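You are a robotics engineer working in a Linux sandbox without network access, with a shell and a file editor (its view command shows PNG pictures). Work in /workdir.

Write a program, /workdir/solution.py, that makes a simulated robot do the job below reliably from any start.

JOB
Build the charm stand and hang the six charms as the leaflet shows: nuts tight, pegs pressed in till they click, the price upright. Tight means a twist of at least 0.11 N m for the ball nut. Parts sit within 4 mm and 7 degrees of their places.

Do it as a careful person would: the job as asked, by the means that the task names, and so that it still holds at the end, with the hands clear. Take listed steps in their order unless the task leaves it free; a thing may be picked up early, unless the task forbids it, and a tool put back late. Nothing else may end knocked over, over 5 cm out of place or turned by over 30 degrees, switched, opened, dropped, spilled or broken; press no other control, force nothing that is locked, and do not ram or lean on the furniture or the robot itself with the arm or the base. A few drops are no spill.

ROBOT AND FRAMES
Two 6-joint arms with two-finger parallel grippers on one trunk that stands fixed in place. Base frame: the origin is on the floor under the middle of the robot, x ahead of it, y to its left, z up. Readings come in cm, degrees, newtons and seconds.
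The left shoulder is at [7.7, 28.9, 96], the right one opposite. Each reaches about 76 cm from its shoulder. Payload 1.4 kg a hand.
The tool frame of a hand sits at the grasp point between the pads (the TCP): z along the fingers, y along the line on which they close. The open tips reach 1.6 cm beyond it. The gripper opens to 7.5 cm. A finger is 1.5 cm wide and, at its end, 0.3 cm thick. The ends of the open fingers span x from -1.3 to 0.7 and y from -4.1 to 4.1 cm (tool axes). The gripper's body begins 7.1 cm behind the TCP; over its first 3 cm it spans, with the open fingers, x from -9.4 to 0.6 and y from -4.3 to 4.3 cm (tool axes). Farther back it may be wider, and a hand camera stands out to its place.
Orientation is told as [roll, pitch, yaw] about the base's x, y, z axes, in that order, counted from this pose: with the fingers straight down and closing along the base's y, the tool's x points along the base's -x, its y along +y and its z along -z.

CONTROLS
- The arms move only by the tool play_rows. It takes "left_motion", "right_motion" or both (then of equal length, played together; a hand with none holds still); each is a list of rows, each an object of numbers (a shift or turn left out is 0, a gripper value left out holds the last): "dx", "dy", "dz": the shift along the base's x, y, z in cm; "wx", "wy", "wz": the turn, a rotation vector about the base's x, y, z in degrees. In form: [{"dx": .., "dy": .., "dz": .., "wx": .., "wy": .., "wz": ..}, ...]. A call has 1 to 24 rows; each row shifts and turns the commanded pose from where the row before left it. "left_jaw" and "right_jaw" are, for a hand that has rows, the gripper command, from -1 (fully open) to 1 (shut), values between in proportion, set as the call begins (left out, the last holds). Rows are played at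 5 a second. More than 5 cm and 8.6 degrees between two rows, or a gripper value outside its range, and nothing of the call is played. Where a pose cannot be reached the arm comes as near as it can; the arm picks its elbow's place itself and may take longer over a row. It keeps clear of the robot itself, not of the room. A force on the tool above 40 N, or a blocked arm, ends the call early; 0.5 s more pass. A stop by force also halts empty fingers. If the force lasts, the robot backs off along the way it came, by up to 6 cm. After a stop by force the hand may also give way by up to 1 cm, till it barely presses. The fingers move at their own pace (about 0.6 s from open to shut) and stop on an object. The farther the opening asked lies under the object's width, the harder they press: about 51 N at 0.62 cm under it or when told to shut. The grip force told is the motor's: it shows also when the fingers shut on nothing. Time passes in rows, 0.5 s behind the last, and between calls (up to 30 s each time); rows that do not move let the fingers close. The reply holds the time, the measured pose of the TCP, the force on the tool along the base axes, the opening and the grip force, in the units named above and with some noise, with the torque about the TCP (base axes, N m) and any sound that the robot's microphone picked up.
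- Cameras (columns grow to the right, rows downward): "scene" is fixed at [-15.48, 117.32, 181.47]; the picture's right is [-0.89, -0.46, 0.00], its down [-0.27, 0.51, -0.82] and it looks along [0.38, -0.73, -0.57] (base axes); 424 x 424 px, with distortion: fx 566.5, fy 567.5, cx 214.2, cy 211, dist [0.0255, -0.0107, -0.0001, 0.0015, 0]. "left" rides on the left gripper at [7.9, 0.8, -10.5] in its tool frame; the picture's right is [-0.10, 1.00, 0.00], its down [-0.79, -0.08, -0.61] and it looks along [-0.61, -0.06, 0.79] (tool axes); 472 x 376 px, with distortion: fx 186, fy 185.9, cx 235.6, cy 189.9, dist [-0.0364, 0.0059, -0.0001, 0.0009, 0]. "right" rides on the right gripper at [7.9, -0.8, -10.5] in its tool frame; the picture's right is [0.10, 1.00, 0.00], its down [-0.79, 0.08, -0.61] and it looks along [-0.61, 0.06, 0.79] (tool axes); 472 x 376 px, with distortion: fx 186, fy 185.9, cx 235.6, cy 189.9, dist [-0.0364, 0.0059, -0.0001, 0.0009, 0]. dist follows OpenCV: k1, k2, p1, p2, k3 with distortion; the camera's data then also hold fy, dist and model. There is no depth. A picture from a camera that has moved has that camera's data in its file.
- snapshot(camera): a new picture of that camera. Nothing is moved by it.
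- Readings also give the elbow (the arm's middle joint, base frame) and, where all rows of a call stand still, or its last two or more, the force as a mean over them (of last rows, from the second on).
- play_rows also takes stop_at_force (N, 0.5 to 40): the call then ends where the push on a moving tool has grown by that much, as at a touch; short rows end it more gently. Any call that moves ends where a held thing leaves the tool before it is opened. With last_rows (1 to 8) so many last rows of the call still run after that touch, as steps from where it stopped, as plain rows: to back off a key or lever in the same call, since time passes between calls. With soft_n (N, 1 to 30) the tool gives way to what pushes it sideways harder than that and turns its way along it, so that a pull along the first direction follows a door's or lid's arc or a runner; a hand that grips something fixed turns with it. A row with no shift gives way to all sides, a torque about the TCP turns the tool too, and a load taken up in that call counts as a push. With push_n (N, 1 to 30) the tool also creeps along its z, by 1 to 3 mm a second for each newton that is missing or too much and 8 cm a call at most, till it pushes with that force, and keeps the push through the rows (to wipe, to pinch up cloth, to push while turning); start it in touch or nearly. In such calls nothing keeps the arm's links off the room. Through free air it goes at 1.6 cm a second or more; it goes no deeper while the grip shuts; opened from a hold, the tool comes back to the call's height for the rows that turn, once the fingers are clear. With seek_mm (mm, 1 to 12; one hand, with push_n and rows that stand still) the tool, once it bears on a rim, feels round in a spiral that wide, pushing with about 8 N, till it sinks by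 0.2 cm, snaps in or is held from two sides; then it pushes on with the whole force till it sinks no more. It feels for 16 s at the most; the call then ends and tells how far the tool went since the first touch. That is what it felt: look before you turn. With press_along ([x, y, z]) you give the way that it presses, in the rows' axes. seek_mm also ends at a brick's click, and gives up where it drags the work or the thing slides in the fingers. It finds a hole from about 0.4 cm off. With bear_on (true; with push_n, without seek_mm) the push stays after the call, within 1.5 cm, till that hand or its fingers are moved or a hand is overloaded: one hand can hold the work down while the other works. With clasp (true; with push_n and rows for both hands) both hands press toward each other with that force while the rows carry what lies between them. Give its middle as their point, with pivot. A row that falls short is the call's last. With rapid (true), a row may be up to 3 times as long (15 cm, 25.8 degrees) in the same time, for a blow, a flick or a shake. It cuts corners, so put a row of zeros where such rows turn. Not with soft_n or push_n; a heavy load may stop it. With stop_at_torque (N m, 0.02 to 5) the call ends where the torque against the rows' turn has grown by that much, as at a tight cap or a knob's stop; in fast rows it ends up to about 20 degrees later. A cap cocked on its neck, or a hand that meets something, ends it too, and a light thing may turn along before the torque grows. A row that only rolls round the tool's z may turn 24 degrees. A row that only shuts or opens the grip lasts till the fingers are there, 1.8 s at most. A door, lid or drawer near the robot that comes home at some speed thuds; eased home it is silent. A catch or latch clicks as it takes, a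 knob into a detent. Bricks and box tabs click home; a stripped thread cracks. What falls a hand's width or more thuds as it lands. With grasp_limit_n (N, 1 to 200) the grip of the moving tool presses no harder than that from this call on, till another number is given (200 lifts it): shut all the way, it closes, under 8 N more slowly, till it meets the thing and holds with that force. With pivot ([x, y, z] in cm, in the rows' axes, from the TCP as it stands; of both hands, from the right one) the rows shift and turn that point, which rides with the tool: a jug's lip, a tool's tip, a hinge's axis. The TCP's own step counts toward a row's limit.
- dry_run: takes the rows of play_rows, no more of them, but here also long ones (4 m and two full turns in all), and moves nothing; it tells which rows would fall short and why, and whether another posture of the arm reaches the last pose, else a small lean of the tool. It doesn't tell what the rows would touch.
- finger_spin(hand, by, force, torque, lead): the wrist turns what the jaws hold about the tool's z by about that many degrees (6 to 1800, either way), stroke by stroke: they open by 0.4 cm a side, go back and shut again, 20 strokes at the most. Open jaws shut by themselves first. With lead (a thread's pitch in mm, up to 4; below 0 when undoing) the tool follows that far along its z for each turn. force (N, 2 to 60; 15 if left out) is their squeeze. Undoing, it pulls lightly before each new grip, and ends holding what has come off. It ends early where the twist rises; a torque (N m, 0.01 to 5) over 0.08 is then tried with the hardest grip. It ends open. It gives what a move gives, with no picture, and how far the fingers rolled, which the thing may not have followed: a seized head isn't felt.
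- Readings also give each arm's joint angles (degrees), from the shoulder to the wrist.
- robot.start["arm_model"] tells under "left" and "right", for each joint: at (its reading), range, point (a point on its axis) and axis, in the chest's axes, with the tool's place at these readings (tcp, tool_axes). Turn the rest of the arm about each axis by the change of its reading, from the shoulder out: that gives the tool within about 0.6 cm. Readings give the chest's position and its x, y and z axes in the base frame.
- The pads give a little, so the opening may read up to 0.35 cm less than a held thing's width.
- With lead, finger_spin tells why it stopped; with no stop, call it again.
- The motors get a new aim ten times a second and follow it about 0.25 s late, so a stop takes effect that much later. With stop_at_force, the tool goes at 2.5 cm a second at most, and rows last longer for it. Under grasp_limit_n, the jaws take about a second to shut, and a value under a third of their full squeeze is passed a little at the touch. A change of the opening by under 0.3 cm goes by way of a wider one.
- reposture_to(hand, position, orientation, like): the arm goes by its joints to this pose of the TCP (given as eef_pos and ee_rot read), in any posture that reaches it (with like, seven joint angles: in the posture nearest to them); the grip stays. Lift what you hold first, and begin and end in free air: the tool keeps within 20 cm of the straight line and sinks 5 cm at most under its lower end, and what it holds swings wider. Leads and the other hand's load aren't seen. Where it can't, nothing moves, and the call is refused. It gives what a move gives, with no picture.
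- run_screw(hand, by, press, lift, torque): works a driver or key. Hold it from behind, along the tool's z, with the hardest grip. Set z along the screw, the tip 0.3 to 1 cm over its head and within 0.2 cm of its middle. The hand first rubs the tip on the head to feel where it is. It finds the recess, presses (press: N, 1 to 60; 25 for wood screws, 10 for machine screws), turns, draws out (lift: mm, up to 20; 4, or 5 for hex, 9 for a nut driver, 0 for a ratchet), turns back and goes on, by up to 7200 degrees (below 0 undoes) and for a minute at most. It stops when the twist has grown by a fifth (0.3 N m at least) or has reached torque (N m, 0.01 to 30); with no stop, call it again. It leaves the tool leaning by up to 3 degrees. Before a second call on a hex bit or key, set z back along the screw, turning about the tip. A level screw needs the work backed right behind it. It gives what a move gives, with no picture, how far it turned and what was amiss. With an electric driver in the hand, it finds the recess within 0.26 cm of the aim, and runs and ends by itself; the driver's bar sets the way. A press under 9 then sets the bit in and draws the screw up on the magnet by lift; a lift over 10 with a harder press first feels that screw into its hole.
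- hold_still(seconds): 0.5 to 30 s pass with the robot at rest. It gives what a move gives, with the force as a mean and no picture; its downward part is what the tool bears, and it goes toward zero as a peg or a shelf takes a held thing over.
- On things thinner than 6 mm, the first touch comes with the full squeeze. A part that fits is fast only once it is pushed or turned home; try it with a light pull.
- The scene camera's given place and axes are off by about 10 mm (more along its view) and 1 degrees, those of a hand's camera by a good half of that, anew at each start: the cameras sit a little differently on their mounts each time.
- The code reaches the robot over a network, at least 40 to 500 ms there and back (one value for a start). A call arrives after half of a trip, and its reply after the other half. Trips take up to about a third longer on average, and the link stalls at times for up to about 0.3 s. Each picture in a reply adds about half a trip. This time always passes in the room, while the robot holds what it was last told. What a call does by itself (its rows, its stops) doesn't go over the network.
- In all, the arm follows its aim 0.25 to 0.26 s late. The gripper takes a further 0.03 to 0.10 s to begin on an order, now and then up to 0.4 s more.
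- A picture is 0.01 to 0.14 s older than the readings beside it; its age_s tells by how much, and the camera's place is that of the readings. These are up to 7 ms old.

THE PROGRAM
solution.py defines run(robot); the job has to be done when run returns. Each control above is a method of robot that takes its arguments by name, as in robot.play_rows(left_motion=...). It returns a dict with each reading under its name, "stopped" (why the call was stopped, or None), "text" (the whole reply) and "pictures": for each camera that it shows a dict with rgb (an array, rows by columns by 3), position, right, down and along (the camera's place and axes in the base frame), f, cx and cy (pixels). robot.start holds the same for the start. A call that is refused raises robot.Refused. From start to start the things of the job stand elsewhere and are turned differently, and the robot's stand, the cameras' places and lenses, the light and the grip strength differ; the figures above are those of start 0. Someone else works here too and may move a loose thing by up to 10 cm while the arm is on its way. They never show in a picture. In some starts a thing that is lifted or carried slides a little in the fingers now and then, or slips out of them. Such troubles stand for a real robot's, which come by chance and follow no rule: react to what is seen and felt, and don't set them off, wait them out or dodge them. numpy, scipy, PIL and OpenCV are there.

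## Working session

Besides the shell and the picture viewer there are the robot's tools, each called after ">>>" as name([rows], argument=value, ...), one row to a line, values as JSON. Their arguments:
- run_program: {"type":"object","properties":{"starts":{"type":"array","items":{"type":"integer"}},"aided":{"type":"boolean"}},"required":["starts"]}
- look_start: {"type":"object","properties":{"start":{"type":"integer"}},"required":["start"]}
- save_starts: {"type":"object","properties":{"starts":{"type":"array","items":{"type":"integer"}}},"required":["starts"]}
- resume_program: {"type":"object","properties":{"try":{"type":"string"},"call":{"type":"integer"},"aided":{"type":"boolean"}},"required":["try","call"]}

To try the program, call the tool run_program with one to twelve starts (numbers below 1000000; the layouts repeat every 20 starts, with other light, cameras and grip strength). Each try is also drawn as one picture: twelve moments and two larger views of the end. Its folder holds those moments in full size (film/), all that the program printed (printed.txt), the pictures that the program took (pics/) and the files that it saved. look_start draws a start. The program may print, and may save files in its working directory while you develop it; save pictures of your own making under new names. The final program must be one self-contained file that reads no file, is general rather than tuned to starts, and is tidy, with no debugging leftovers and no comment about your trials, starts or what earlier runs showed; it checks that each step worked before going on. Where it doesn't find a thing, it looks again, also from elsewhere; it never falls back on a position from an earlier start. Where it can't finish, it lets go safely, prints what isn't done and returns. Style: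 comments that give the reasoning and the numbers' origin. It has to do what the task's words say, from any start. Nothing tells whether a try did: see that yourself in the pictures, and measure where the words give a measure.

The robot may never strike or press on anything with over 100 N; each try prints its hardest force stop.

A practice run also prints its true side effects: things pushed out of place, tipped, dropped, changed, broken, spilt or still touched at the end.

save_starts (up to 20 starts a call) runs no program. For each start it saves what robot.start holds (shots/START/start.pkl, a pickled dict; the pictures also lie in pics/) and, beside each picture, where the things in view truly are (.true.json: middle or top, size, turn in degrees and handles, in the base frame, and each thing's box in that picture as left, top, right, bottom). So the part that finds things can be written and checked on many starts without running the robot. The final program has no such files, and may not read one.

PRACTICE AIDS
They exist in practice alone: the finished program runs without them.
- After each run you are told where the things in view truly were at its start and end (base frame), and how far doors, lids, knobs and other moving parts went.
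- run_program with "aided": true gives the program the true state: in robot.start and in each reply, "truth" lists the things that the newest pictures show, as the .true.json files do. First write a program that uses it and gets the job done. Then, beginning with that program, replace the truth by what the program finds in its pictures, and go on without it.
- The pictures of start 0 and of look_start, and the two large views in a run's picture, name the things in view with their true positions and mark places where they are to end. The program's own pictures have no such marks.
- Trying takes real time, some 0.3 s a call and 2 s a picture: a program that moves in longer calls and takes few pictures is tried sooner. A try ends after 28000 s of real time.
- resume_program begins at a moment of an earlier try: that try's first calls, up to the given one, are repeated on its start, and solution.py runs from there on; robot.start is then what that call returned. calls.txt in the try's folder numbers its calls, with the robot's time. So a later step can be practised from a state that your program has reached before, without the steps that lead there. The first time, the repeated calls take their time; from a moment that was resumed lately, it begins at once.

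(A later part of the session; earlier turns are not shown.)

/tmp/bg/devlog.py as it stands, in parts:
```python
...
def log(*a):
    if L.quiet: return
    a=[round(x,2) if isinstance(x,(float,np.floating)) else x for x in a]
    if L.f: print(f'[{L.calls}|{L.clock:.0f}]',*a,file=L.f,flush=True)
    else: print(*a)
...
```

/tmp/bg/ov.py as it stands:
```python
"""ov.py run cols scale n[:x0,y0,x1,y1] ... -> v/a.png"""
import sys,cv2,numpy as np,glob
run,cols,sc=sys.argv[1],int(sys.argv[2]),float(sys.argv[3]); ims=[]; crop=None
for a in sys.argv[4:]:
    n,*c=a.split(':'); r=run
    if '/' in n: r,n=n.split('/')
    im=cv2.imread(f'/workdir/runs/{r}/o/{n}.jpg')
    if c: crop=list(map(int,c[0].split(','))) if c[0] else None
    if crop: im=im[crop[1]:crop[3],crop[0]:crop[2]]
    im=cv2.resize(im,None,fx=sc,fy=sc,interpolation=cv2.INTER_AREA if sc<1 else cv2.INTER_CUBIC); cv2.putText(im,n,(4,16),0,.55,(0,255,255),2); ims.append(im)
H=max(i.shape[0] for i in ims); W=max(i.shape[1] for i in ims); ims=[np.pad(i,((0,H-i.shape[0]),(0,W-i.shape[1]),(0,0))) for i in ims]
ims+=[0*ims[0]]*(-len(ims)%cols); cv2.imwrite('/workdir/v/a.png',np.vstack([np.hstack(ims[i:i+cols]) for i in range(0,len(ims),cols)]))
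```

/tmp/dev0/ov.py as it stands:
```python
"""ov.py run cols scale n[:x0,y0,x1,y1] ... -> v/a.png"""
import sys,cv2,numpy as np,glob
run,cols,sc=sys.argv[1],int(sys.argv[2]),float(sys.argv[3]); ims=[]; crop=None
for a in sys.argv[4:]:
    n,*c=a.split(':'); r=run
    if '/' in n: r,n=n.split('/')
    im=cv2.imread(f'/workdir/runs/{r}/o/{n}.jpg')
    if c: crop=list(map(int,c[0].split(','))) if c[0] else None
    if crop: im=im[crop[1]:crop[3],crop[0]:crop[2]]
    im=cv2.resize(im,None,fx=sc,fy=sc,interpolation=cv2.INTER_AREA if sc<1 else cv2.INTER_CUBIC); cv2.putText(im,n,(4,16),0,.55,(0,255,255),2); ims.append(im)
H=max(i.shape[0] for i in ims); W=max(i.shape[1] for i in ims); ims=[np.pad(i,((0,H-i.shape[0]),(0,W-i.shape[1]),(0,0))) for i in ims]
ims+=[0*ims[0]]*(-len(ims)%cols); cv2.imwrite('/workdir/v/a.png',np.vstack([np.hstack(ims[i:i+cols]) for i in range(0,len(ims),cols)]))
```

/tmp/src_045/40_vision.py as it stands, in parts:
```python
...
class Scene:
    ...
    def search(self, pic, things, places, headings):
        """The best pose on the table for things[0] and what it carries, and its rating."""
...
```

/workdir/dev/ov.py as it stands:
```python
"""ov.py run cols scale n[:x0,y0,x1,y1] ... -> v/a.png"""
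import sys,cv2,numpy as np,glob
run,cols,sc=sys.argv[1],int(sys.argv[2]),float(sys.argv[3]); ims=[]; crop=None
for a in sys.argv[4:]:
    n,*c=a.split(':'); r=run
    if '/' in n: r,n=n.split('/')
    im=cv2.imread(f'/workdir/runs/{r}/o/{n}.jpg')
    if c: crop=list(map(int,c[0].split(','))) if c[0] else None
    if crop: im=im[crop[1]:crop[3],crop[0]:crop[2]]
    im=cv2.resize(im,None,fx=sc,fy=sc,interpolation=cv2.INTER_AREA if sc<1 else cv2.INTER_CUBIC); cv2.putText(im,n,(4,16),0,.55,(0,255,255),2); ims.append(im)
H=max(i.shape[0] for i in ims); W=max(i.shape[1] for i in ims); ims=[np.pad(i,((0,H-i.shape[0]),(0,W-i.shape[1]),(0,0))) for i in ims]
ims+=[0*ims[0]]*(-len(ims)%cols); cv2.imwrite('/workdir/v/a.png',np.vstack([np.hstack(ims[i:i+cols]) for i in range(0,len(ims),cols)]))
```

```bash
cd /workdir; grep -n "flower" runs/045_start130/log.txt | head -40 | cut -c1-260
```

```text
298:[377|734] LOOK 101 left pegrack:0.50/6 flower:0.40/10 butterfly:0.57/7
428:[634|1292] LOOK 150 right pegrack:0.00/19 peg3:0.25/24 peg4:0.35/20 peg5:0.12/51 flower:0.52/21
979:[1159|2016] STEP flower
981:[1159|2016] PLAN flower right 0.85 [-0.51  0.    0.32] [ 0.77  0.   -0.64] NoneType []
983:[1162|2025]   CHECK flower 25 0.96
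985:[1164|2027]   CHECK flower 27 0.96
987:[1167|2031]   clasp flower right 2.71 of 2.8
988:[1169|2033] LOOK 329 right pegrack:0.48/79 peg0:0.35/23 peg1:0.35/26 peg3:0.48/29 peg4:0.16/19 peg5:0.50/24 flower:0.75/59 cloud:0.38/8 butterfly:0.00/10 house:0.00/12
989:[1169|2033]   PICKED flower 59 0.75 3.35
990:[1169|2033] PLAN flower right 0 [-0.59  0.    0.33] [ 0.76 -0.   -0.65] NoneType [np.float64(0.30313247120617526)]
991:[1171|2038] LOOK 330 right peg0:0.50/16 peg1:0.43/28 peg2:0.31/16 peg3:0.43/21 peg4:0.00/13 nut0:0.55/11 flower:0.83/60
993:[1173|2042] LOOK 331 left peg0:0.17/12 peg2:0.35/26 peg4:0.28/18 peg5:0.00/11 flower:0.87/39 house:0.29/7
994:[1177|2046] LOOK 332 left peg0:0.38/8 peg1:0.33/6 peg2:0.42/26 peg4:0.27/11 flower:0.84/37 house:0.14/7
995:[1178|2046] LOOK 333 right peg0:0.53/17 peg1:0.39/33 peg3:0.24/17 peg4:0.00/13 peg5:0.57/28 flower:0.73/60
997:[1182|2050] LOOK 334 left peg0:0.33/6 peg2:0.46/26 peg4:0.00/8 peg5:0.33/9 flower:0.74/34 house:0.14/7
998:[1183|2050] LOOK 335 right peg0:0.45/20 peg1:0.46/41 peg2:0.57/21 peg4:0.24/17 peg5:0.58/33 flower:0.72/60 cloud:0.57/7
1000:[1186|2053] LOOK 336 left peg0:0.17/12 peg1:0.58/12 peg2:0.46/26 peg4:0.25/12 peg5:0.21/14 flower:0.83/35 house:0.29/7
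1001:[1187|2053] LOOK 337 right peg1:0.58/26 peg2:0.57/28 peg4:0.44/18 peg5:0.59/41 flower:0.75/60
1003:[1193|2060] LOOK 338 left peg0:0.12/16 peg1:0.42/12 peg2:0.54/26 peg4:0.30/20 peg5:0.20/15 flower:0.00/34 house:0.00/7
1004:[1194|2060] LOOK 339 right peg1:0.49/35 peg2:0.57/23 peg3:0.15/13 peg4:0.00/18 peg5:0.55/29 flower:0.00/41 cloud:0.57/7
1005:[1194|2060] PLACED flower 75 0.0 [-0.01  0.   -0.  ] [ 0.01 -0.   -0.  ] [(57.5, -6.0, 79.0, -115.0, 0)] [(55.0, -12.4, 74.9, -115.0, 0)]
1006:[1194|2060] FAILED hang ('flower',) it hasn't stayed hang>let_go
1014:[1206|2081] LOOK 344 right peg1:0.55/33 peg2:0.50/24 peg4:0.05/21 nut0:0.56/25 flower:0.00/53
1015:[1206|2081]   SHOWS flower rail 53 0.0
1017:[1208|2087] LOOK 345 right flower:0.00/22
1018:[1208|2087]   SHOWS flower charm rack 22 0.0
1021:[1210|2092]   LYING flower 1 0.54 0.98 [57.71 -6.85 80.74] [10.34 -7.73 -1.13] [(57.5, -6.0, 79.0, -115.0, 0)]
1026:[1214|2099]   LYING flower 2 0.29 0.6 [58.17 -6.37 80.73] [  3.12   2.75 -22.49] [(57.5, -6.0, 79.0, -115.0, 0)]
1028:[1216|2103]   LYING flower 1 0.63 0.71 [54.79 -5.72 79.38] [ 46.2  -40.91 -87.22] [(57.5, -6.0, 79.0, -115.0, 0)]
1033:[1221|2116]   LYING flower 2 0.5 0.8 [57.95 -6.63 80.71] [  8.61   8.28 -38.43] [(57.5, -6.0, 79.0, -115.0, 0)]
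1035:[1223|2122] LOOK 352 right peg0:0.59/49 peg4:0.00/30 peg5:0.33/66 flower:0.33/33
1036:[1223|2122]   SHOWS flower None 33 0.33
1038:[1225|2124] LOOK 353 left peg4:0.06/31 flower:0.12/25
1039:[1225|2124]   SHOWS flower None 25 0.12
1041:[1227|2128]   LYING flower 1 0.67 0.69 [55.21 -7.2  79.98] [ 37.47 -24.28 -47.57] [(57.5, -6.0, 79.0, -115.0, 0)]
1048:[1231|2136]   LYING flower 2 0.47 0.83 [57.87 -6.5  80.72] [  3.53   6.06 -31.19] [(57.5, -6.0, 79.0, -115.0, 0)]
1050:[1233|2141] LOOK 357 right peg4:0.04/28 tree:0.58/12 flower:0.34/38
1051:[1233|2141]   SHOWS flower None 38 0.34
1054:[1235|2143]   SHOWS flower None 35 0.63
1056:[1237|2147]   LYING flower 1 0.68 0.92 [57.87 -6.46 80.72] [-2.31  0.71 21.81] [(57.5, -6.0, 79.0, -115.0, 0)]
```

```bash
cd /workdir; sed -n 979,1006p runs/045_start130/log.txt | cut -c1-200; python3 dev/ov.py 045_start130 3 1.3 334 336 338 335 337 339; grep -n "^205[0-9]\|^2060" runs/045_start130/calls.txt | cut -c1-220 | head -14
```

```text
[1159|2016] STEP flower
[1159|2016]   askew 0.0
[1159|2016] PLAN flower right 0.85 [-0.51  0.    0.32] [ 0.77  0.   -0.64] NoneType []
[1162|2025] LOOK 327 right peg0:0.25/20 peg1:0.36/22 peg4:0.11/19 peg5:0.38/21 house:0.40/10
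[1162|2025]   CHECK flower 25 0.96
[1164|2027] LOOK 328 right kitrack:0.58/12 peg0:0.35/23 peg1:0.52/25 peg4:0.00/21 peg5:0.43/23 butterfly:0.44/18 house:0.30/10
[1164|2027]   CHECK flower 27 0.96
[1166|2030]   at grip [ 0.03 -0.03 -0.05] [ 0.2   0.08 -0.13]
[1167|2031]   clasp flower right 2.71 of 2.8
[1169|2033] LOOK 329 right pegrack:0.48/79 peg0:0.35/23 peg1:0.35/26 peg3:0.48/29 peg4:0.16/19 peg5:0.50/24 flower:0.75/59 cloud:0.38/8 butterfly:0.00/10 house:0.00/12
[1169|2033]   PICKED flower 59 0.75 3.35
[1169|2033] PLAN flower right 0 [-0.59  0.    0.33] [ 0.76 -0.   -0.65] NoneType [np.float64(0.30313247120617526)]
[1171|2038] LOOK 330 right peg0:0.50/16 peg1:0.43/28 peg2:0.31/16 peg3:0.43/21 peg4:0.00/13 nut0:0.55/11 flower:0.83/60
[1171|2038]   watch 0.08 0.05 [ -7.72 -24.45   1.66]
[1173|2042] LOOK 331 left peg0:0.17/12 peg2:0.35/26 peg4:0.28/18 peg5:0.00/11 flower:0.87/39 house:0.29/7
[1177|2046] LOOK 332 left peg0:0.38/8 peg1:0.33/6 peg2:0.42/26 peg4:0.27/11 flower:0.84/37 house:0.14/7
[1178|2046] LOOK 333 right peg0:0.53/17 peg1:0.39/33 peg3:0.24/17 peg4:0.00/13 peg5:0.57/28 flower:0.73/60
[1178|2046]   ring [-0.56  0.1  -0.2 ]
[1182|2050] LOOK 334 left peg0:0.33/6 peg2:0.46/26 peg4:0.00/8 peg5:0.33/9 flower:0.74/34 house:0.14/7
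[1183|2050] LOOK 335 right peg0:0.45/20 peg1:0.46/41 peg2:0.57/21 peg4:0.24/17 peg5:0.58/33 flower:0.72/60 cloud:0.57/7
[1183|2050]   ring [ 1.21 -0.55 -0.08]
[1186|2053] LOOK 336 left peg0:0.17/12 peg1:0.58/12 peg2:0.46/26 peg4:0.25/12 peg5:0.21/14 flower:0.83/35 house:0.29/7
[1187|2053] LOOK 337 right peg1:0.58/26 peg2:0.57/28 peg4:0.44/18 peg5:0.59/41 flower:0.75/60
[1187|2053]   ring [ 0.02  0.01 -0.04]
[1193|2060] LOOK 338 left peg0:0.12/16 peg1:0.42/12 peg2:0.54/26 peg4:0.30/20 peg5:0.20/15 flower:0.00/34 house:0.00/7
[1194|2060] LOOK 339 right peg1:0.49/35 peg2:0.57/23 peg3:0.15/13 peg4:0.00/18 peg5:0.55/29 flower:0.00/41 cloud:0.57/7
[1194|2060] PLACED flower 75 0.0 [-0.01  0.   -0.  ] [ 0.01 -0.   -0.  ] [(57.5, -6.0, 79.0, -115.0, 0)] [(55.0, -12.4, 74.9, -115.0, 0)]
[1194|2060] FAILED hang ('flower',) it hasn't stayed hang>let_go
```

View /workdir/v/a.png

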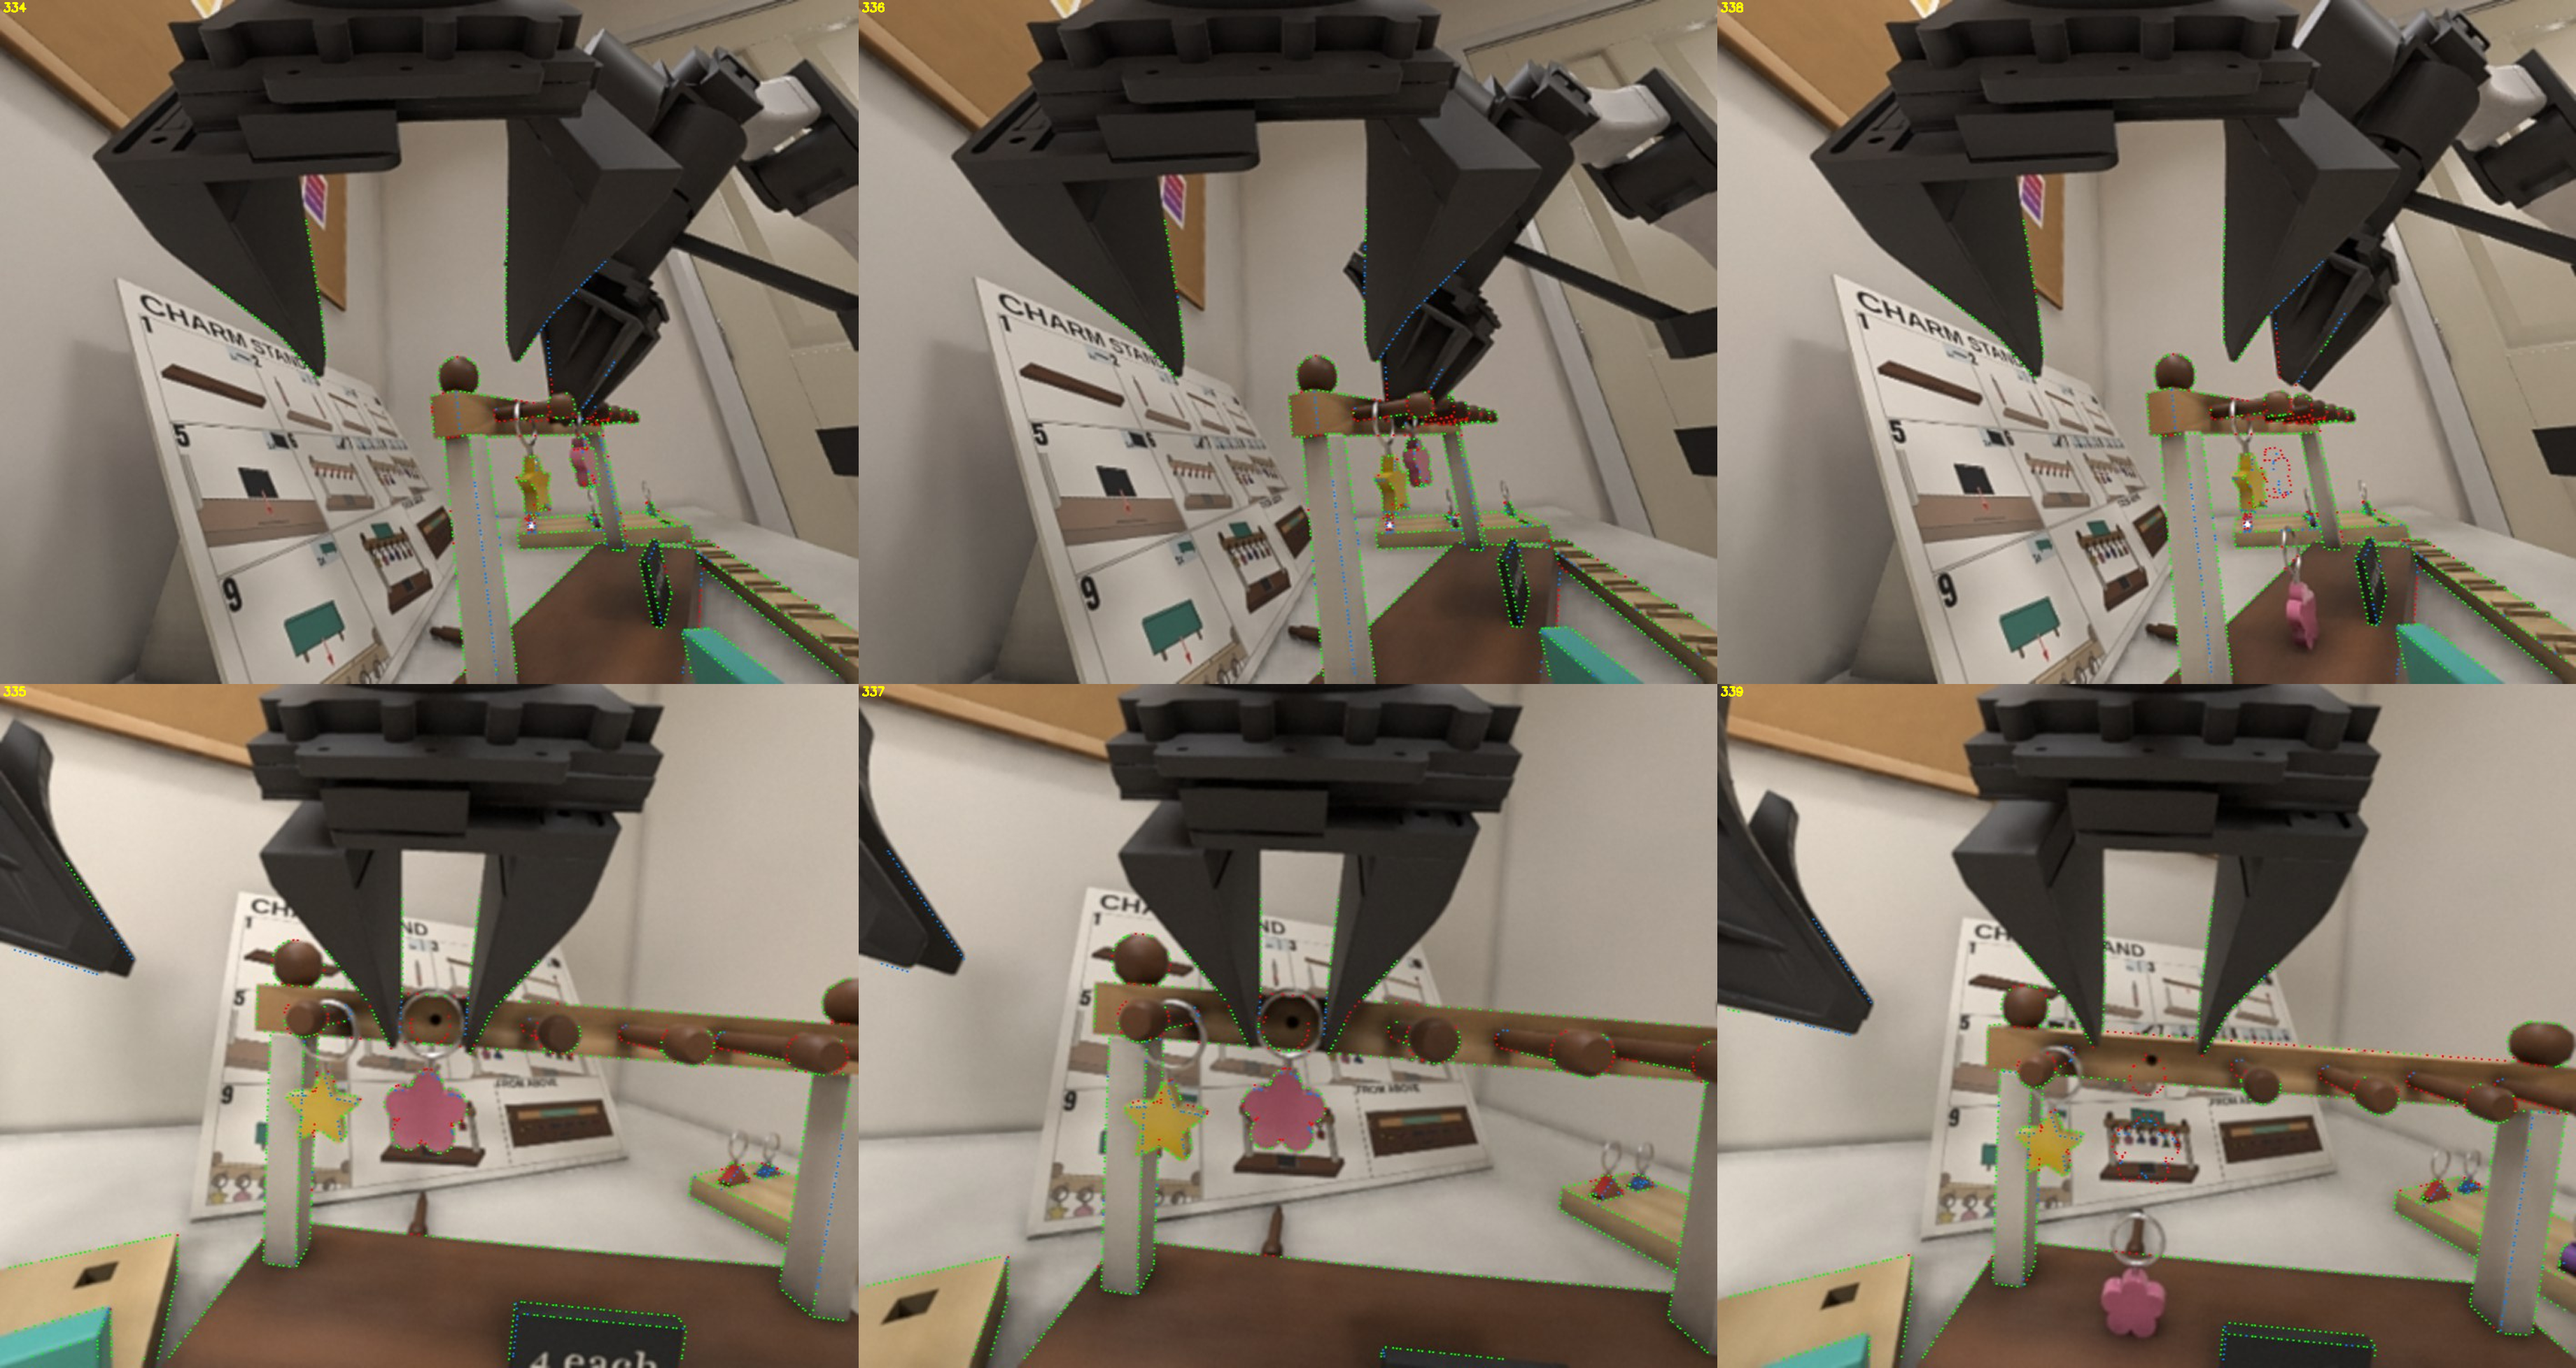

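```bash
cd /workdir; grep -n "STEP peg\|snapped\|PLACED peg\|pressed\|drawn\|FAILED\|PECK peg\|GAVE" runs/045_start130/log.txt | cut -c1-200 | head -70
```

```text
166:[153|215] FAILED start_nut ('nut 0',) no free way start_nut>fetch>pick>reach_in>travel>park>route
393:[589|1234] FAILED tighten ('nut 1',) it doesn't get tight tighten
480:[669|1338] STEP peg 1
518:[701|1393]   pressed 7 [ 0.56 -0.12 -0.09]
520:[704|1397]   snapped 14
521:[705|1398] PECK peg 3 0 [ True] [-0.01 -0.01  0.01] [ 0.03 -0.13 -0.03] [(56.8, -13.5, 89.5, -114.0, 91), (44.1, -6.7, 75.8, -93.0, 90)]
525:[710|1402] PLACED peg 3 81 0.46 [-0.09 -0.02 -0.06] [ 0.    0.38 -0.58] [(56.9, -13.5, 89.5, -114.0, 91), (44.1, -6.7, 75.8, -93.0, 90)] [(55.1, -12.7, 74.9, -114.0, 0)]
531:[711|1404] STEP peg 2
562:[740|1452]   pressed 7 [ 0.34 -0.14 -0.01]
565:[746|1460]   snapped 18
566:[747|1461] PECK peg 1 0 [ True] [ 0. -0.  0.] [ 0.08 -0.11 -0.01] [(56.6, -13.3, 89.5, -115.0, 92), (44.1, -6.7, 75.8, -94.0, 90)]
569:[752|1465] PLACED peg 1 23 0.74 [ 0.06  0.01 -0.02] [ 0.    0.01 -0.39] [(56.7, -13.4, 89.5, -115.0, 91), (44.1, -6.7, 75.8, -95.0, 90)] [(54.9, -12.5, 74.9, -115.0, 0)]
575:[753|1467] STEP peg 3
611:[785|1522]   pressed 7 [-0.07 -0.12  0.11]
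614:[791|1530]   snapped 18
615:[792|1531] PECK peg 5 0 [ True] [-0.   -0.01 -0.  ] [ 0.   -0.12 -0.01] [(56.8, -13.4, 89.5, -115.0, 91), (44.1, -6.7, 75.8, -94.0, 90)]
618:[797|1535] PLACED peg 5 66 0.76 [-0.08  0.   -0.03] [ 0.    0.36 -0.95] [(56.8, -13.5, 89.5, -115.0, 91), (44.1, -6.7, 75.8, -94.0, 90)] [(54.9, -12.5, 74.9, -115.0, 0)]
624:[798|1537] STEP peg 4
656:[829|1584]   pressed 7 [ 0.36 -0.18 -0.03]
658:[832|1589]   snapped 14
659:[833|1590] PECK peg 2 0 [ True] [ 0.01  0.01 -0.  ] [ 0.08 -0.21 -0.01] [(56.5, -13.3, 89.5, -115.0, 92), (44.1, -6.7, 75.8, -94.0, 90)]
662:[838|1593] PLACED peg 2 62 0.77 [-0.01 -0.02 -0.07] [-0.    0.43  0.21] [(56.6, -13.3, 89.5, -115.0, 91), (44.1, -6.7, 75.8, -94.0, 90)] [(54.9, -12.5, 74.9, -115.0, 0)]
668:[839|1596] STEP peg 5
704:[872|1646]   pressed 7 [-0.1  -0.07  0.05]
709:[880|1655]   pressed 18 [-0.11 -0.07  0.17]
712:[884|1658]   drawn [-1.05  0.4   0.13]
716:[890|1666] PECK peg 0 0 [False] [-0.01  0.01 -0.  ] [0.66 0.56 0.02] [(56.9, -13.5, 89.5, -115.0, 90), (53.3, -8.9, 89.2, -111.0, 88)]
737:[908|1689]   pressed 7 [ 0.04 -0.1  -0.01]
742:[916|1697]   pressed 18 [-0.06 -0.14  0.07]
745:[920|1700]   drawn [-0.8   0.48 -0.03]
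749:[925|1709] PECK peg 0 1 [False] [ 0.22  0.01 -0.04] [0.25 0.31 0.06] [(56.9, -13.5, 89.5, -115.0, 90), (53.7, -9.0, 89.5, -112.0, 88)]
772:[945|1737]   pressed 7 [ 0.05 -0.09  0.  ]
777:[953|1745]   pressed 18 [-0.02 -0.12  0.08]
780:[957|1748]   drawn [-0.64  0.52 -0.1 ]
784:[962|1756] PECK peg 0 2 [False] [ 0.19  0.01 -0.06] [ 0.07  0.02 -0.04] [(57.0, -13.5, 89.5, -115.0, 90), (53.7, -8.8, 89.3, -112.0, 89)]
806:[984|1785]   pressed 7 [ 0.08 -0.03 -0.03]
811:[992|1794]   pressed 18 [ 0.04  0.01 -0.01]
814:[996|1797]   drawn [-0.36  0.47 -0.08]
818:[1002|1806] PECK peg 0 3 [False] [ 0.01  0.01 -0.01] [0.16 0.69 0.07] [(57.0, -13.5, 89.5, -115.0, 90), (53.8, -9.0, 89.5, -113.0, 89)]
838:[1017|1828]   pressed 7 [ 0.28  0.25 -0.16]
843:[1025|1836]   pressed 18 [ 0.08  0.11 -0.  ]
846:[1029|1839]   drawn [-0.63  0.57 -0.24]
850:[1034|1846] PECK peg 0 4 [False] [-0.09  0.06  0.01] [ 0.16  0.53 -0.2 ] [(57.0, -13.5, 89.5, -115.0, 90), (53.6, -9.1, 89.4, -115.0, 90)]
867:[1052|1872]   pressed 7 [ 0.19 -0.21 -0.08]
870:[1058|1881]   snapped 18
871:[1059|1881] PECK peg 0 5 [ True] [-0.14 -0.03  0.06] [ 0.08 -0.03  0.05] [(56.6, -13.2, 89.5, -115.0, 92), (55.2, -9.9, 89.6, -116.0, 87)]
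874:[1064|1885] PLACED peg 0 63 0.78 [-0.03  0.02 -0.04] [ 0.    0.74 -0.62] [(56.7, -13.3, 89.5, -115.0, 91), (55.2, -10.0, 89.5, -116.0, 90)] [(55.0, -12.4, 74.9, -115.0, 0)]
880:[1065|1887] STEP peg 6
922:[1104|1946]   pressed 7 [ 4.4  -1.4   5.08]
928:[1108|1949]   drawn [ 3.7  -1.62  4.69]
934:[1115|1956]   pressed 7 [3.24 0.09 2.64]
938:[1119|1959]   drawn [ 5.8  -0.75  7.12]
939:[1119|1959] PECK peg 4 0 [ True] [-0. -0.  0.] [0.22 0.39 1.77] [(56.3, -13.1, 89.5, -115.0, 93), (54.8, -9.9, 89.4, -116.0, 92)]
944:[1124|1964] PLACED peg 4 70 0.04 [-0.23  0.01  0.01] [ 0.    0.06 -0.07] [(56.4, -13.1, 89.5, -115.0, 93), (54.9, -9.9, 89.4, -116.0, 92)] [(55.0, -12.4, 74.9, -115.0, 0)]
1006:[1194|2060] FAILED hang ('flower',) it hasn't stayed hang>let_go
1118:[1285|2259] FAILED hang ('flower',) no way to hold it hang>fetch>chain_of
1128:[1295|2276] FAILED hang ('flower',) no way to hold it hang>fetch>chain_of
1136:[1303|2284] FAILED hang ('flower',) no way to hold it hang>fetch>chain_of
1144:[1311|2292] FAILED hang ('flower',) no way to hold it hang>fetch>chain_of
1151:[1319|2301] GAVE UP flower Failed('no way to hold it')
1282:[1446|2479] GAVE UP draw KeyError('flower')
```

```bash
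cd /workdir; sed -n 880,946p runs/045_start130/log.txt | cut -c1-220
```

```text
[1065|1887] STEP peg 6
[1065|1887]   peg plans [[5.7], [99.0]] [[1.8], [0.9]]
[1065|1887] PLAN peg 4 left 1.76 [-4.73  0.   -1.08] [ 0.5  -0.    0.87] NoneType []
[1068|1898] LOOK 294 left 
[1068|1898]   CHECK peg 4 31 0.61
[1070|1900] LOOK 295 left peg4:0.52/33
[1070|1900]   CHECK peg 4 33 0.52
[1071|1902]   at grip [0.13 0.11 0.11] [-0.18  0.25  0.07]
[1072|1903]   clasp peg 4 left 1.23 of 1.4
[1074|1905] LOOK 296 left peg4:0.69/13
[1074|1905]   PICKED peg 4 13 0.69 3.84
[1074|1905] PLAN peg 4 left 0 [-4.81  0.52  0.87] [ 0.43 -0.45 -0.78] NoneType [np.float64(7.321780371043361)]
[1076|1910]    strayed? peg rack 0.14 0.71 (6.895088513802716, 1.0559533170721622)
[1076|1910]    surprise plinth 17.56 22.28 3.64
[1076|1910] LOOK 297 left peg0:0.39/23 peg4:0.88/26 tree:0.12/8
[1076|1910]   watch 0.08 0.04 [ 6.32 17.26 -9.02]
[1078|1916] LOOK 298 right peg4:0.92/24
[1080|1917] LOOK 299 left peg3:0.57/23 peg4:0.88/26 butterfly:0.57/7 tree:0.30/10
[1081|1917] LOOK 300 right peg4:0.81/26
[1081|1917]     line [ 0.02  0.05 -0.12] [0.31]
[1082|1919]     line [0.04 0.09 0.07] [0.01]
[1083|1920]     line [0.03 0.08 0.14] [-0.16]
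[1084|1921]     line [-0.03 -0.05 -0.02] [0.15]
[1084|1921]   lined [-0.62  0.22 -0.02] [0.05 0.05 0.05] elbow 39.55
[1085|1923]     line [-0.07 -0.15 -0.48] [0.03]
[1086|1924]     line [ 0.27  0.54 -1.48] [0.34]
[1087|1925]     line [-0.11 -0.22  1.28] [-0.32]
[1088|1926]     line [-0.06 -0.14 -1.19] [0.61]
[1089|1927]     line [ 0.28  0.59 -0.16] [-0.39]
[1090|1928]     line [-0.05 -0.12 -0.32] [0.09]
[1091|1929]     line [0.04 0.1  1.15] [-0.39]
[1092|1930]     line [-0.1  -0.22 -0.28] [0.14]
[1093|1931]     line [0.22 0.47 0.29] [0.06]
[1094|1932]     line [-0.08 -0.17 -0.87] [0.32]
[1095|1933]   touched [0.25 0.01 0.61]
[1097|1936]    surprise kit rack 8.07 18.38 6.36
[1097|1936] LOOK 301 left peg2:0.50/34 peg4:0.61/23 peg5:0.50/26 nut0:0.44/9 butterfly:0.50/8 tree:0.50/8
[1098|1936] LOOK 302 right peg4:0.54/24
[1098|1936]   rubbed [0.22 0.39 1.77] -0.05 [(57.0, -13.4, 89.5, -115.0, 90)]
[1100|1942] LOOK 303 right peg4:0.38/39 peg5:0.22/18
[1103|1946] LOOK 304 left peg4:0.78/27 peg5:0.44/36
[1104|1946] LOOK 305 right peg4:0.90/21
[1104|1946]   pressed 7 [ 4.4  -1.4   5.08]
[1107|1949]    BETTER refit 195 670 [661 570] [ 55.12 -13.07]
[1107|1949] LOOK 306 left peg4:0.88/26
[1108|1949]    surprise kit rack 12.47 17.39 1.47
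[1108|1949]    surprise peg 4 0.22 5.18 12.09
[1108|1949] LOOK 307 right peg4:0.44/27
[1108|1949]   drawn [ 3.7  -1.62  4.69]
[1111|1955]   !! play_rows stopped in row 6 (right hand): the arm was blocked (hand on something outside); the commanded pose is now the measured one
[1114|1956]    surprise charm rack 1.4 6.44 5.42
[1114|1956] LOOK 308 left post1:0.38/8 peg0:0.45/29 peg1:0.06/17 peg2:0.56/66 peg3:0.00/14 peg4:0.35/34 peg5:0.00/18 nut1:0.06/32
[1115|1956]    surprise rail 1.26 7.4 15.83
[1115|1956] LOOK 309 right peg4:0.12/8
[1115|1956]   pressed 7 [3.24 0.09 2.64]
[1118|1959] LOOK 310 left peg3:0.59/22 peg4:0.41/29 peg5:0.26/31
[1119|1959]    surprise rail 9.63 14.04 7.23
[1119|1959] LOOK 311 right peg4:0.11/19
[1119|1959]   drawn [ 5.8  -0.75  7.12]
[1119|1959] PECK peg 4 0 [ True] [-0. -0.  0.] [0.22 0.39 1.77] [(56.3, -13.1, 89.5, -115.0, 93), (54.8, -9.9, 89.4, -116.0, 92)]
[1121|1962]   !! play_rows heard: thud
[1123|1964] LOOK 312 left peg1:0.44/16 peg2:0.46/54 peg3:0.54/13 peg4:0.02/50 peg5:0.22/23 nut1:0.16/19
[1124|1964]    surprise rail 6.11 10.93 7.9
[1124|1964] LOOK 313 right peg4:0.10/20
[1124|1964] PLACED peg 4 70 0.04 [-0.23  0.01  0.01] [ 0.    0.06 -0.07] [(56.4, -13.1, 89.5, -115.0, 93), (54.9, -9.9, 89.4, -116.0, 92)] [(55.0, -12.4, 74.9, -115.0, 0)]
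[1125|1966] DONE peg 6 187 s cpu 187
[1125|1966] CHECKPOINT peg_6 call 1125
```

```bash
cd /workdir; cat > /tmp/pk.py <<'E'
import re,glob,numpy as np
rows=[]
for f in sorted(glob.glob('runs/04[0-5]_start*/log.txt')):
    elbow=None;nl=0
    for l in open(f):
        m=re.search(r'lined .* elbow ([\d.]+)',l)
        if m: elbow=float(m[1]); nl=0
        if '   line [' in l: nl+=1
        m=re.search(r'PECK peg \d (\d) \[ ?(True|False)\] \[(.*?)\] \[(.*?)\] \[\((.*?)\)',l)
        if m:
            e=np.array(m[3].split(),float);o=np.array(m[4].split(),float);h=np.radians(float(m[5].split(',')[3])+90)
            d=o-e; lat=np.array([-np.sin(h)*d[0]+np.cos(h)*d[1],d[2]])
            d=o; lat0=np.array([-np.sin(h)*d[0]+np.cos(h)*d[1],d[2]])
            rows.append((m[2]=='True',np.hypot(*lat),np.hypot(*lat0),elbow,nl,f[5:17]))
for ok in (True,False):
    r=[x for x in rows if x[0]==ok]
    print(ok,len(r),'lat',np.round(sorted(x[1] for x in r)[-(12 if ok else 60):],2))
for lo,hi in ((0,40),(40,45),(45,50),(50,60),(60,80),(80,200)):
    r=[x for x in rows if lo<=x[3]<hi]
    if r: print(lo,hi,len(r),'succ',round(np.mean([x[0] for x in r]),2),'lines',round(np.mean([x[4] for x in r]),1),'lat',np.round(np.percentile([x[1] for x in r],[50,90]),2))
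E
python3 /tmp/pk.py; grep -n "^BEND\|^JOINT_MIN\|^JOINT_MAX\|def strain" -A1 src/*.py | head -20; cat src/60_grips.py
```

```text
True 107 lat [0.23 0.23 0.24 0.25 0.35 0.37 0.38 0.48 0.51 0.6  1.13 1.83]
False 71 lat [0.16 0.16 0.18 0.18 0.24 0.25 0.27 0.29 0.29 0.3  0.3  0.3  0.3  0.31
 0.31 0.32 0.33 0.33 0.33 0.33 0.36 0.36 0.37 0.37 0.38 0.38 0.38 0.41
 0.41 0.41 0.41 0.43 0.45 0.46 0.46 0.47 0.48 0.49 0.49 0.49 0.51 0.53
 0.53 0.57 0.58 0.6  0.63 0.68 0.74 0.74 0.78 0.79 0.87 0.98 1.09 1.14
 1.19 1.26 1.68 1.73]
0 40 1 succ 1.0 lines 10.0 lat [1.83 1.83]
60 80 9 succ 0.22 lines 4.4 lat [0.41 0.72]
80 200 168 succ 0.62 lines 3.4 lat [0.15 0.54]
src/10_geometry.py:107:JOINT_MIN = np.array([-85.0, -35, BEND + 8, -86, 6, -116])
src/10_geometry.py:108:JOINT_MAX = np.array([85.0, 116, 165, 86, 174, 116])
src/10_geometry.py-109-
--
src/60_grips.py:50:def strain(spare):
src/60_grips.py-51-    """The cost of a posture that is that near to the end of a joint's range."""
# ---------------------------------------------------------------- choosing grips
# The stand is near the end of the arms' reach, so a grip that lifts a part often can't fit
# it. All grips are tried at both ends, and where none does for both, the part changes hands.

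Grip = namedtuple("Grip", "pose width cost taken", defaults=[False])  # the tool's pose in the part's frame
Hold = namedtuple("Hold", "cost hand grip turn approach")             # a grip on the part, turned in itself
GAP = 2.0    # the fingers come and go this much wider than the part
APPROACH = 4.0
LIFT = 3.5 * Z  # frees every part from its rack
CHANGE = 2.0    # what a change of hands costs, against the strain of a hold


def grips_at(point, axis, width, cost=0.0, depths=(0.0,)):
    """All grips that close along an axis, with the point that far beyond the middle of the pads."""
    for y, z, depth in itertools.product((axis, -axis), circle(axis, 72 if 0 < abs(axis[2]) < 0.5 else 36)[0], depths):
        R = np.column_stack([np.cross(y, z), y, z])
        yield Grip(pose(point - R @ [-0.35 + 0.45 * depth, 0, depth], R), width, cost + 0.5 * depth)


def spins(axis, count):
    return np.array([pose(R=rot(axis * 360 * i / count)) for i in range(count)])


# Where each kind of part may be held: point, closing axis, width, cost and depths. From the front the
# header is held by its upper rear and lower front edge, so that the lower finger slopes up over the pegs.
GRIP_PLACES = {
    "post": [((0, 0, z), Y, 1.8, cost, (0.0, 0.7, 1.2)) for z, cost in ((4, 0), (5.5, 0), (6.6, 0.1), (7.5, 0.2), (11.9, 0.6))],
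    "rail": [((0, y, 1.6), X, 1.8, abs(y) / 8, (0.6,)) for y in (0, 3.5, -3.5)]
    + [((0, y, 1.2), Z, RAIL_HEIGHT, abs(y) / 4) for y in (0, 2, -2)],
    "nut": [((0, 0, 1.3), Y, 2.6, 0, (1.1,)), ((0, 0, 1.55), rot(15 * X) @ Y, 2.6, 2, (1.1,))],
    "price": [((0, 0, 3.6), Y, 6.0, 0.5, (0.3,)), ((0, 0, 3.8), X, 0.5, 0, (0.6,))]
    + [((0, y, 3.4), X, 0.5, 0.5, (0.6,)) for y in (2, -2)],
    "header": [((0, y, 3.3), X, 1.0, abs(y) / 5, (0.4,)) for y in (0, 4.6, -4.6)]
    + [((0, y, HEADER_HEIGHT / 2), rot(20 * Y) @ Z, 4.57, abs(y) / 5, (0.7,)) for y in (0, 1.5, -1.5)],
    "peg": [((x, 0, 0), Y, 1.4, cost, (1.15,)) for x, cost in ((-4.3, 0), (-4.65, 1))],
    "charm": [((0, 0, 0), rot(tilt * X) @ Y, 2 * RING, abs(tilt) / 12, (0.6,)) for tilt in (0, 24, -24)]
    + [((0, 0, -3.5), X, 0.8, 1, (0.6,))],
}
# A part that has fallen flat can only be pinched with the very tips, a charm at its widest.
TIP_PLACES = {"post": [((0, 0, z), Y, 1.8, 0, (1.2,)) for z in (2, 9.5)], "peg": [((-4.2, 0, 0), Y, 1.4, 0, (1.35,))],
              "rail": [((0, 0, 1.2), Z, RAIL_HEIGHT, 0, (1.1,))], "price": [((0, 0, 2.4), Y, 6.0, 0, (1.5,))],
              "header": [((0, y, HEADER_HEIGHT / 2), Z, HEADER_HEIGHT, abs(y) / 5, (1.3,)) for y in (0, 2, -2)],
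              **{name: [((0, 0, z), Y, 2 * y, 0, (1.35,))] for name, outline in charm_outlines().items()
                 for y, z in [max(map(tuple, outline))]}}
# The turns that leave a part looking the same.
SYMMETRY = {"post": spins(Z, 4), "rail": spins(Z, 1), "nut": spins(Z, 24), "price": spins(Z, 1),
            "header": spins(Z, 1), "peg": spins(X, 24), "charm": spins(Z, 2)}


def strain(spare):
    """The cost of a posture that is that near to the end of a joint's range."""
    return np.maximum(1 - spare / 25, 0) ** 2 * 3


def cheapest(starts, ends):
    """The best pair of holds with the same hand and grip, or None."""
    pairs = [(a, b) for a in starts for b in ends if a.hand == b.hand and a.grip is b.grip]
    return min(pairs, key=lambda pair: pair[0].cost + pair[1].cost, default=None)


def grips_of(holds):
    return list({id(hold.grip): hold.grip for hold in holds}.values())


class Grips(Routes):
    """Finds the grips that reach, and the chain of them from where a part is to where it goes."""

    def __init__(self, robot):
        super().__init__(robot)
        self.known_grips = {}
        self.whim = 0.0                # after a failure, chance has this much say in the choice of a hold
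        self.spots = np.zeros((0, 3))  # places on the table that are known to be free

    def grips(self, name, tips=False):
        """The grips in which nothing but the pads touches the part."""
        shape = self[name].shape
        if (shape, tips) not in self.known_grips:
            part = Obstacles([(shape, np.eye(4))])
            places = TIP_PLACES[name if name in CHARMS else kind_of(name)] if tips else GRIP_PLACES[kind_of(name)]
            self.known_grips[shape, tips] = [
                grip for place in places for grip in grips_at(*place)
                if part.room(self.gripper("left", grip.pose, grip.width + 0.5)) > 0.12
                and part.room(self.gripper("left", grip.pose, 0)[:1]) > 0.7]
        return self.known_grips[shape, tips]

    def holds(self, name, place, out, grips=None, hands=HANDS, dislike=None, slack=GAP):
        """The ways to hold a part at a place and all along the shift out, the cheapest first.

        There has to be room for the fingers to open by slack. A grip that is yet to be taken needs more to spare."""
        grips = grips or self.grips(name)
        turns = SYMMETRY[kind_of(name)]
        others = self.obstacles(HANDS, [self[name]])
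        part = Obstacles([(self[name].shape, place)])
        poses = (place @ turns)[None] @ np.array([grip.pose for grip in grips])[:, None]
        corners = np.vstack([apply(T, shape.corners) for shape, T in self.gripper("left", np.eye(4), 3)])
        above = (poses[..., 2, :3] @ corners.T).min(-1) + poses[..., 2, 3] > TABLE
        found = []
        for hand in hands:
            q = self.aim_at(hand, poses)
            spare = np.minimum(leeway(q), leeway(self.aim_at(hand, pose(out) @ poses)))
            costs = strain(spare) + strain((q[..., 2] - JOINT_MIN[2]) / 2) + (dislike(hand, poses) if dislike else 0)
            for grip, row, cost, fine in zip(grips, poses, costs, spare * above):
                fine = fine > (2 if grip.taken else 7)
                for i in np.flatnonzero(fine)[np.argsort(cost[fine])[:10]]:
                    room, approach = self.way_in(hand, row[i], grip, slack, out, others, part)
                    if approach is not None:
                        total = cost[i] + grip.cost + 4 * (1 - room) ** 2 + self.whim * self.random.random()
                        found.append(Hold(total, hand, grip, turns[i], approach))
                        break
        return sorted(found, key=lambda hold: hold.cost)

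    def starts(self, name):
        """The holds in which a part can be picked up."""
        holds = self.holds(name, self[name].pose, LIFT)
        if holds or self[name].parent or kind_of(name) == "nut":
            return holds
        # The tips may touch what it lies on.
        return self.holds(name, shifted(self[name].pose, 0.3 * Z), LIFT, self.grips(name, tips=True))

    def way_in(self, hand, T, grip, slack, out, others, part):
        """The room that the open hand has at T, and the best shift by which to come and go, if there is one."""
        opening, least = min(grip.width + slack, OPEN), -0.05 if grip.taken else 0.2
        room = others.room(self.arm(hand, self.aim_at(hand, T), opening))
        if room > least:
            shut = [others.room(self.gripper(hand, shifted(T, shift), grip.width)) for shift in (out, 0)]
            room = min(room, shut[0], shut[1] + 0.1)
        if room > least:
            for approach in (-T[:3, 2], unit(unit(out) - T[:3, 2]), unit(out)):
                approach = APPROACH * unit(approach - (approach @ T[:3, 1]) * T[:3, 1])
                steps = [self.gripper(hand, shifted(T, share * approach), opening) for share in (0.4, 1)]
                if norm(approach) > 1 and leeway(self.aim_at(hand, shifted(T, approach))) > 15 * least and all(
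                        others.room(step) > room - 0.1 and part.room(step) > least * slack for step in steps):
                    return room, approach
        return 0, None

    def meeting(self, name, giver, given, taken, margin):
        """Where in the air the other hand can take the part over with the grip taken, or None."""
        taker = OTHER[giver]

        part = Obstacles([(self[name].shape, np.eye(4))])
        for hand, still, other in ((giver, given, taken), (taker, taken, given)):
            holding = Obstacles(self.gripper(hand, still.pose, still.width))
            if holding.room(self.gripper(OTHER[hand], other.pose, other.width)) < margin:
                return None
            for back in (0, 1.5, APPROACH):
                step = self.gripper(OTHER[hand], other.pose @ pose(-back * Z), min(other.width + GAP, OPEN))
                if holding.room(step) < margin or part.room(step) < margin / 2:
                    return None
        places = np.tile(np.eye(4), (2500, 1, 1))
        places[:, :3, :3] = Rotation.random(len(places), random_state=self.random).as_matrix()
        places[:, :3, 3] = self.random.uniform([34, -12, 86], [52, 12, 108], (len(places), 3))
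        places = places @ pose(-given.pose[:3, 3])
        postures = [self.aim_at(hand, places @ grip.pose @ pose(-back * Z))
                    for back in (0, APPROACH) for hand, grip in ((giver, given), (taker, taken))]
        spare = np.min([leeway(q) for q in postures], 0)
        others = self.obstacles(HANDS, [self[name]])
        for i in np.argsort(-spare)[:min((spare > 8).sum(), 12)]:
            arms = self.arm(giver, postures[0][i], given.width), self.arm(taker, postures[1][i], OPEN)
            if others.room([*arms[0], *arms[1], (self[name].shape, places[i])], 3) > 2.5 and all(
                    Obstacles(a[:2]).room(b, 3) > 2.5 for a, b in (arms, arms[::-1])):
                return places[i]
        return None

    def passes(self, name, starts, ends, dearest=np.inf, margin=0.8):
        """The cheapest start, and a grip and place at which the other hand takes over for one of the ends."""
        pairs = [(a, b) for a in starts for b in ends if a.hand != b.hand and a.cost + b.cost < dearest]
        turns = SYMMETRY[kind_of(name)]
        for start, end in sorted(pairs, key=lambda pair: pair[0].cost + pair[1].cost)[:3000]:
            for turn in turns[::math.ceil(len(turns) / 4)]:
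                taken = end.grip._replace(pose=turn @ end.grip.pose)
                place = self.meeting(name, start.hand, start.grip, taken, margin)
                if place is not None:
                    return start, taken, place
        return None

    def resting_places(self, name):
        """Where a nut or a peg can be left for a moment: on what, and its pose there."""
        if kind_of(name) == "nut":
            return [(None, pose(spot)) for spot in self.spots[self.clearance(self.spots + Z, [self[name]]) > 4]]
        rack = self["peg rack"]
        taken = [peg.local[1, 3] for peg in self.family(rack)[1:]]
        return [(rack, pose(p)) for p in RACKS["peg rack"].values() if all(abs(p[1] - y) > 1 for y in taken)]

    def relay(self, name, starts, ends):
        """A start, and a hold and a place at which it can be set down and taken up again for one of the ends."""
        best = np.inf, None
        for base, local in self.resting_places(name):
            place = base.pose @ local if base else local
            pairs = [cheapest(holds, self.holds(name, place, LIFT, grips_of(holds))) if holds else None for holds in (starts, ends)]
            if all(pairs):
                cost = sum(hold.cost for pair in pairs for hold in pair)
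                best = min(best, (cost, (*pairs[0], (base, local))), key=lambda pair: pair[0])
        return best[1]

    def chain_of(self, name, starts, ends):
        """The hold to begin with, and the first change of grip after it with its place, if one is needed."""
        direct = cheapest(starts, ends)
        if kind_of(name) in ("nut", "peg"):  # they are too small for four fingers
            found = None if direct else self.relay(name, starts, ends)
        else:
            found = self.passes(name, starts, ends, direct[0].cost + direct[1].cost - CHANGE if direct else np.inf)
        if found or direct:
            return found or (direct[0], None, None)
        found = starts and starts[0].grip.taken and self.passes(name, starts, ends, margin=0.45)
        # There and back again, by way of any grip from which an end can be taken.
        for i, hand in itertools.product(self.random.permutation(len(self.grips(name)))[:150], HANDS):
            if found:
                return found
            middle = [Hold(0, hand, self.grips(name)[i], None, None)]
            found = self.passes(name, middle, [end for end in ends if end.hand != hand][:5]) and self.passes(name, starts[:5], middle)
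        found = found or self.passes(name, starts, ends, margin=0.3)
        if not found:
            raise Failed("no way to hold it")
        return found
```

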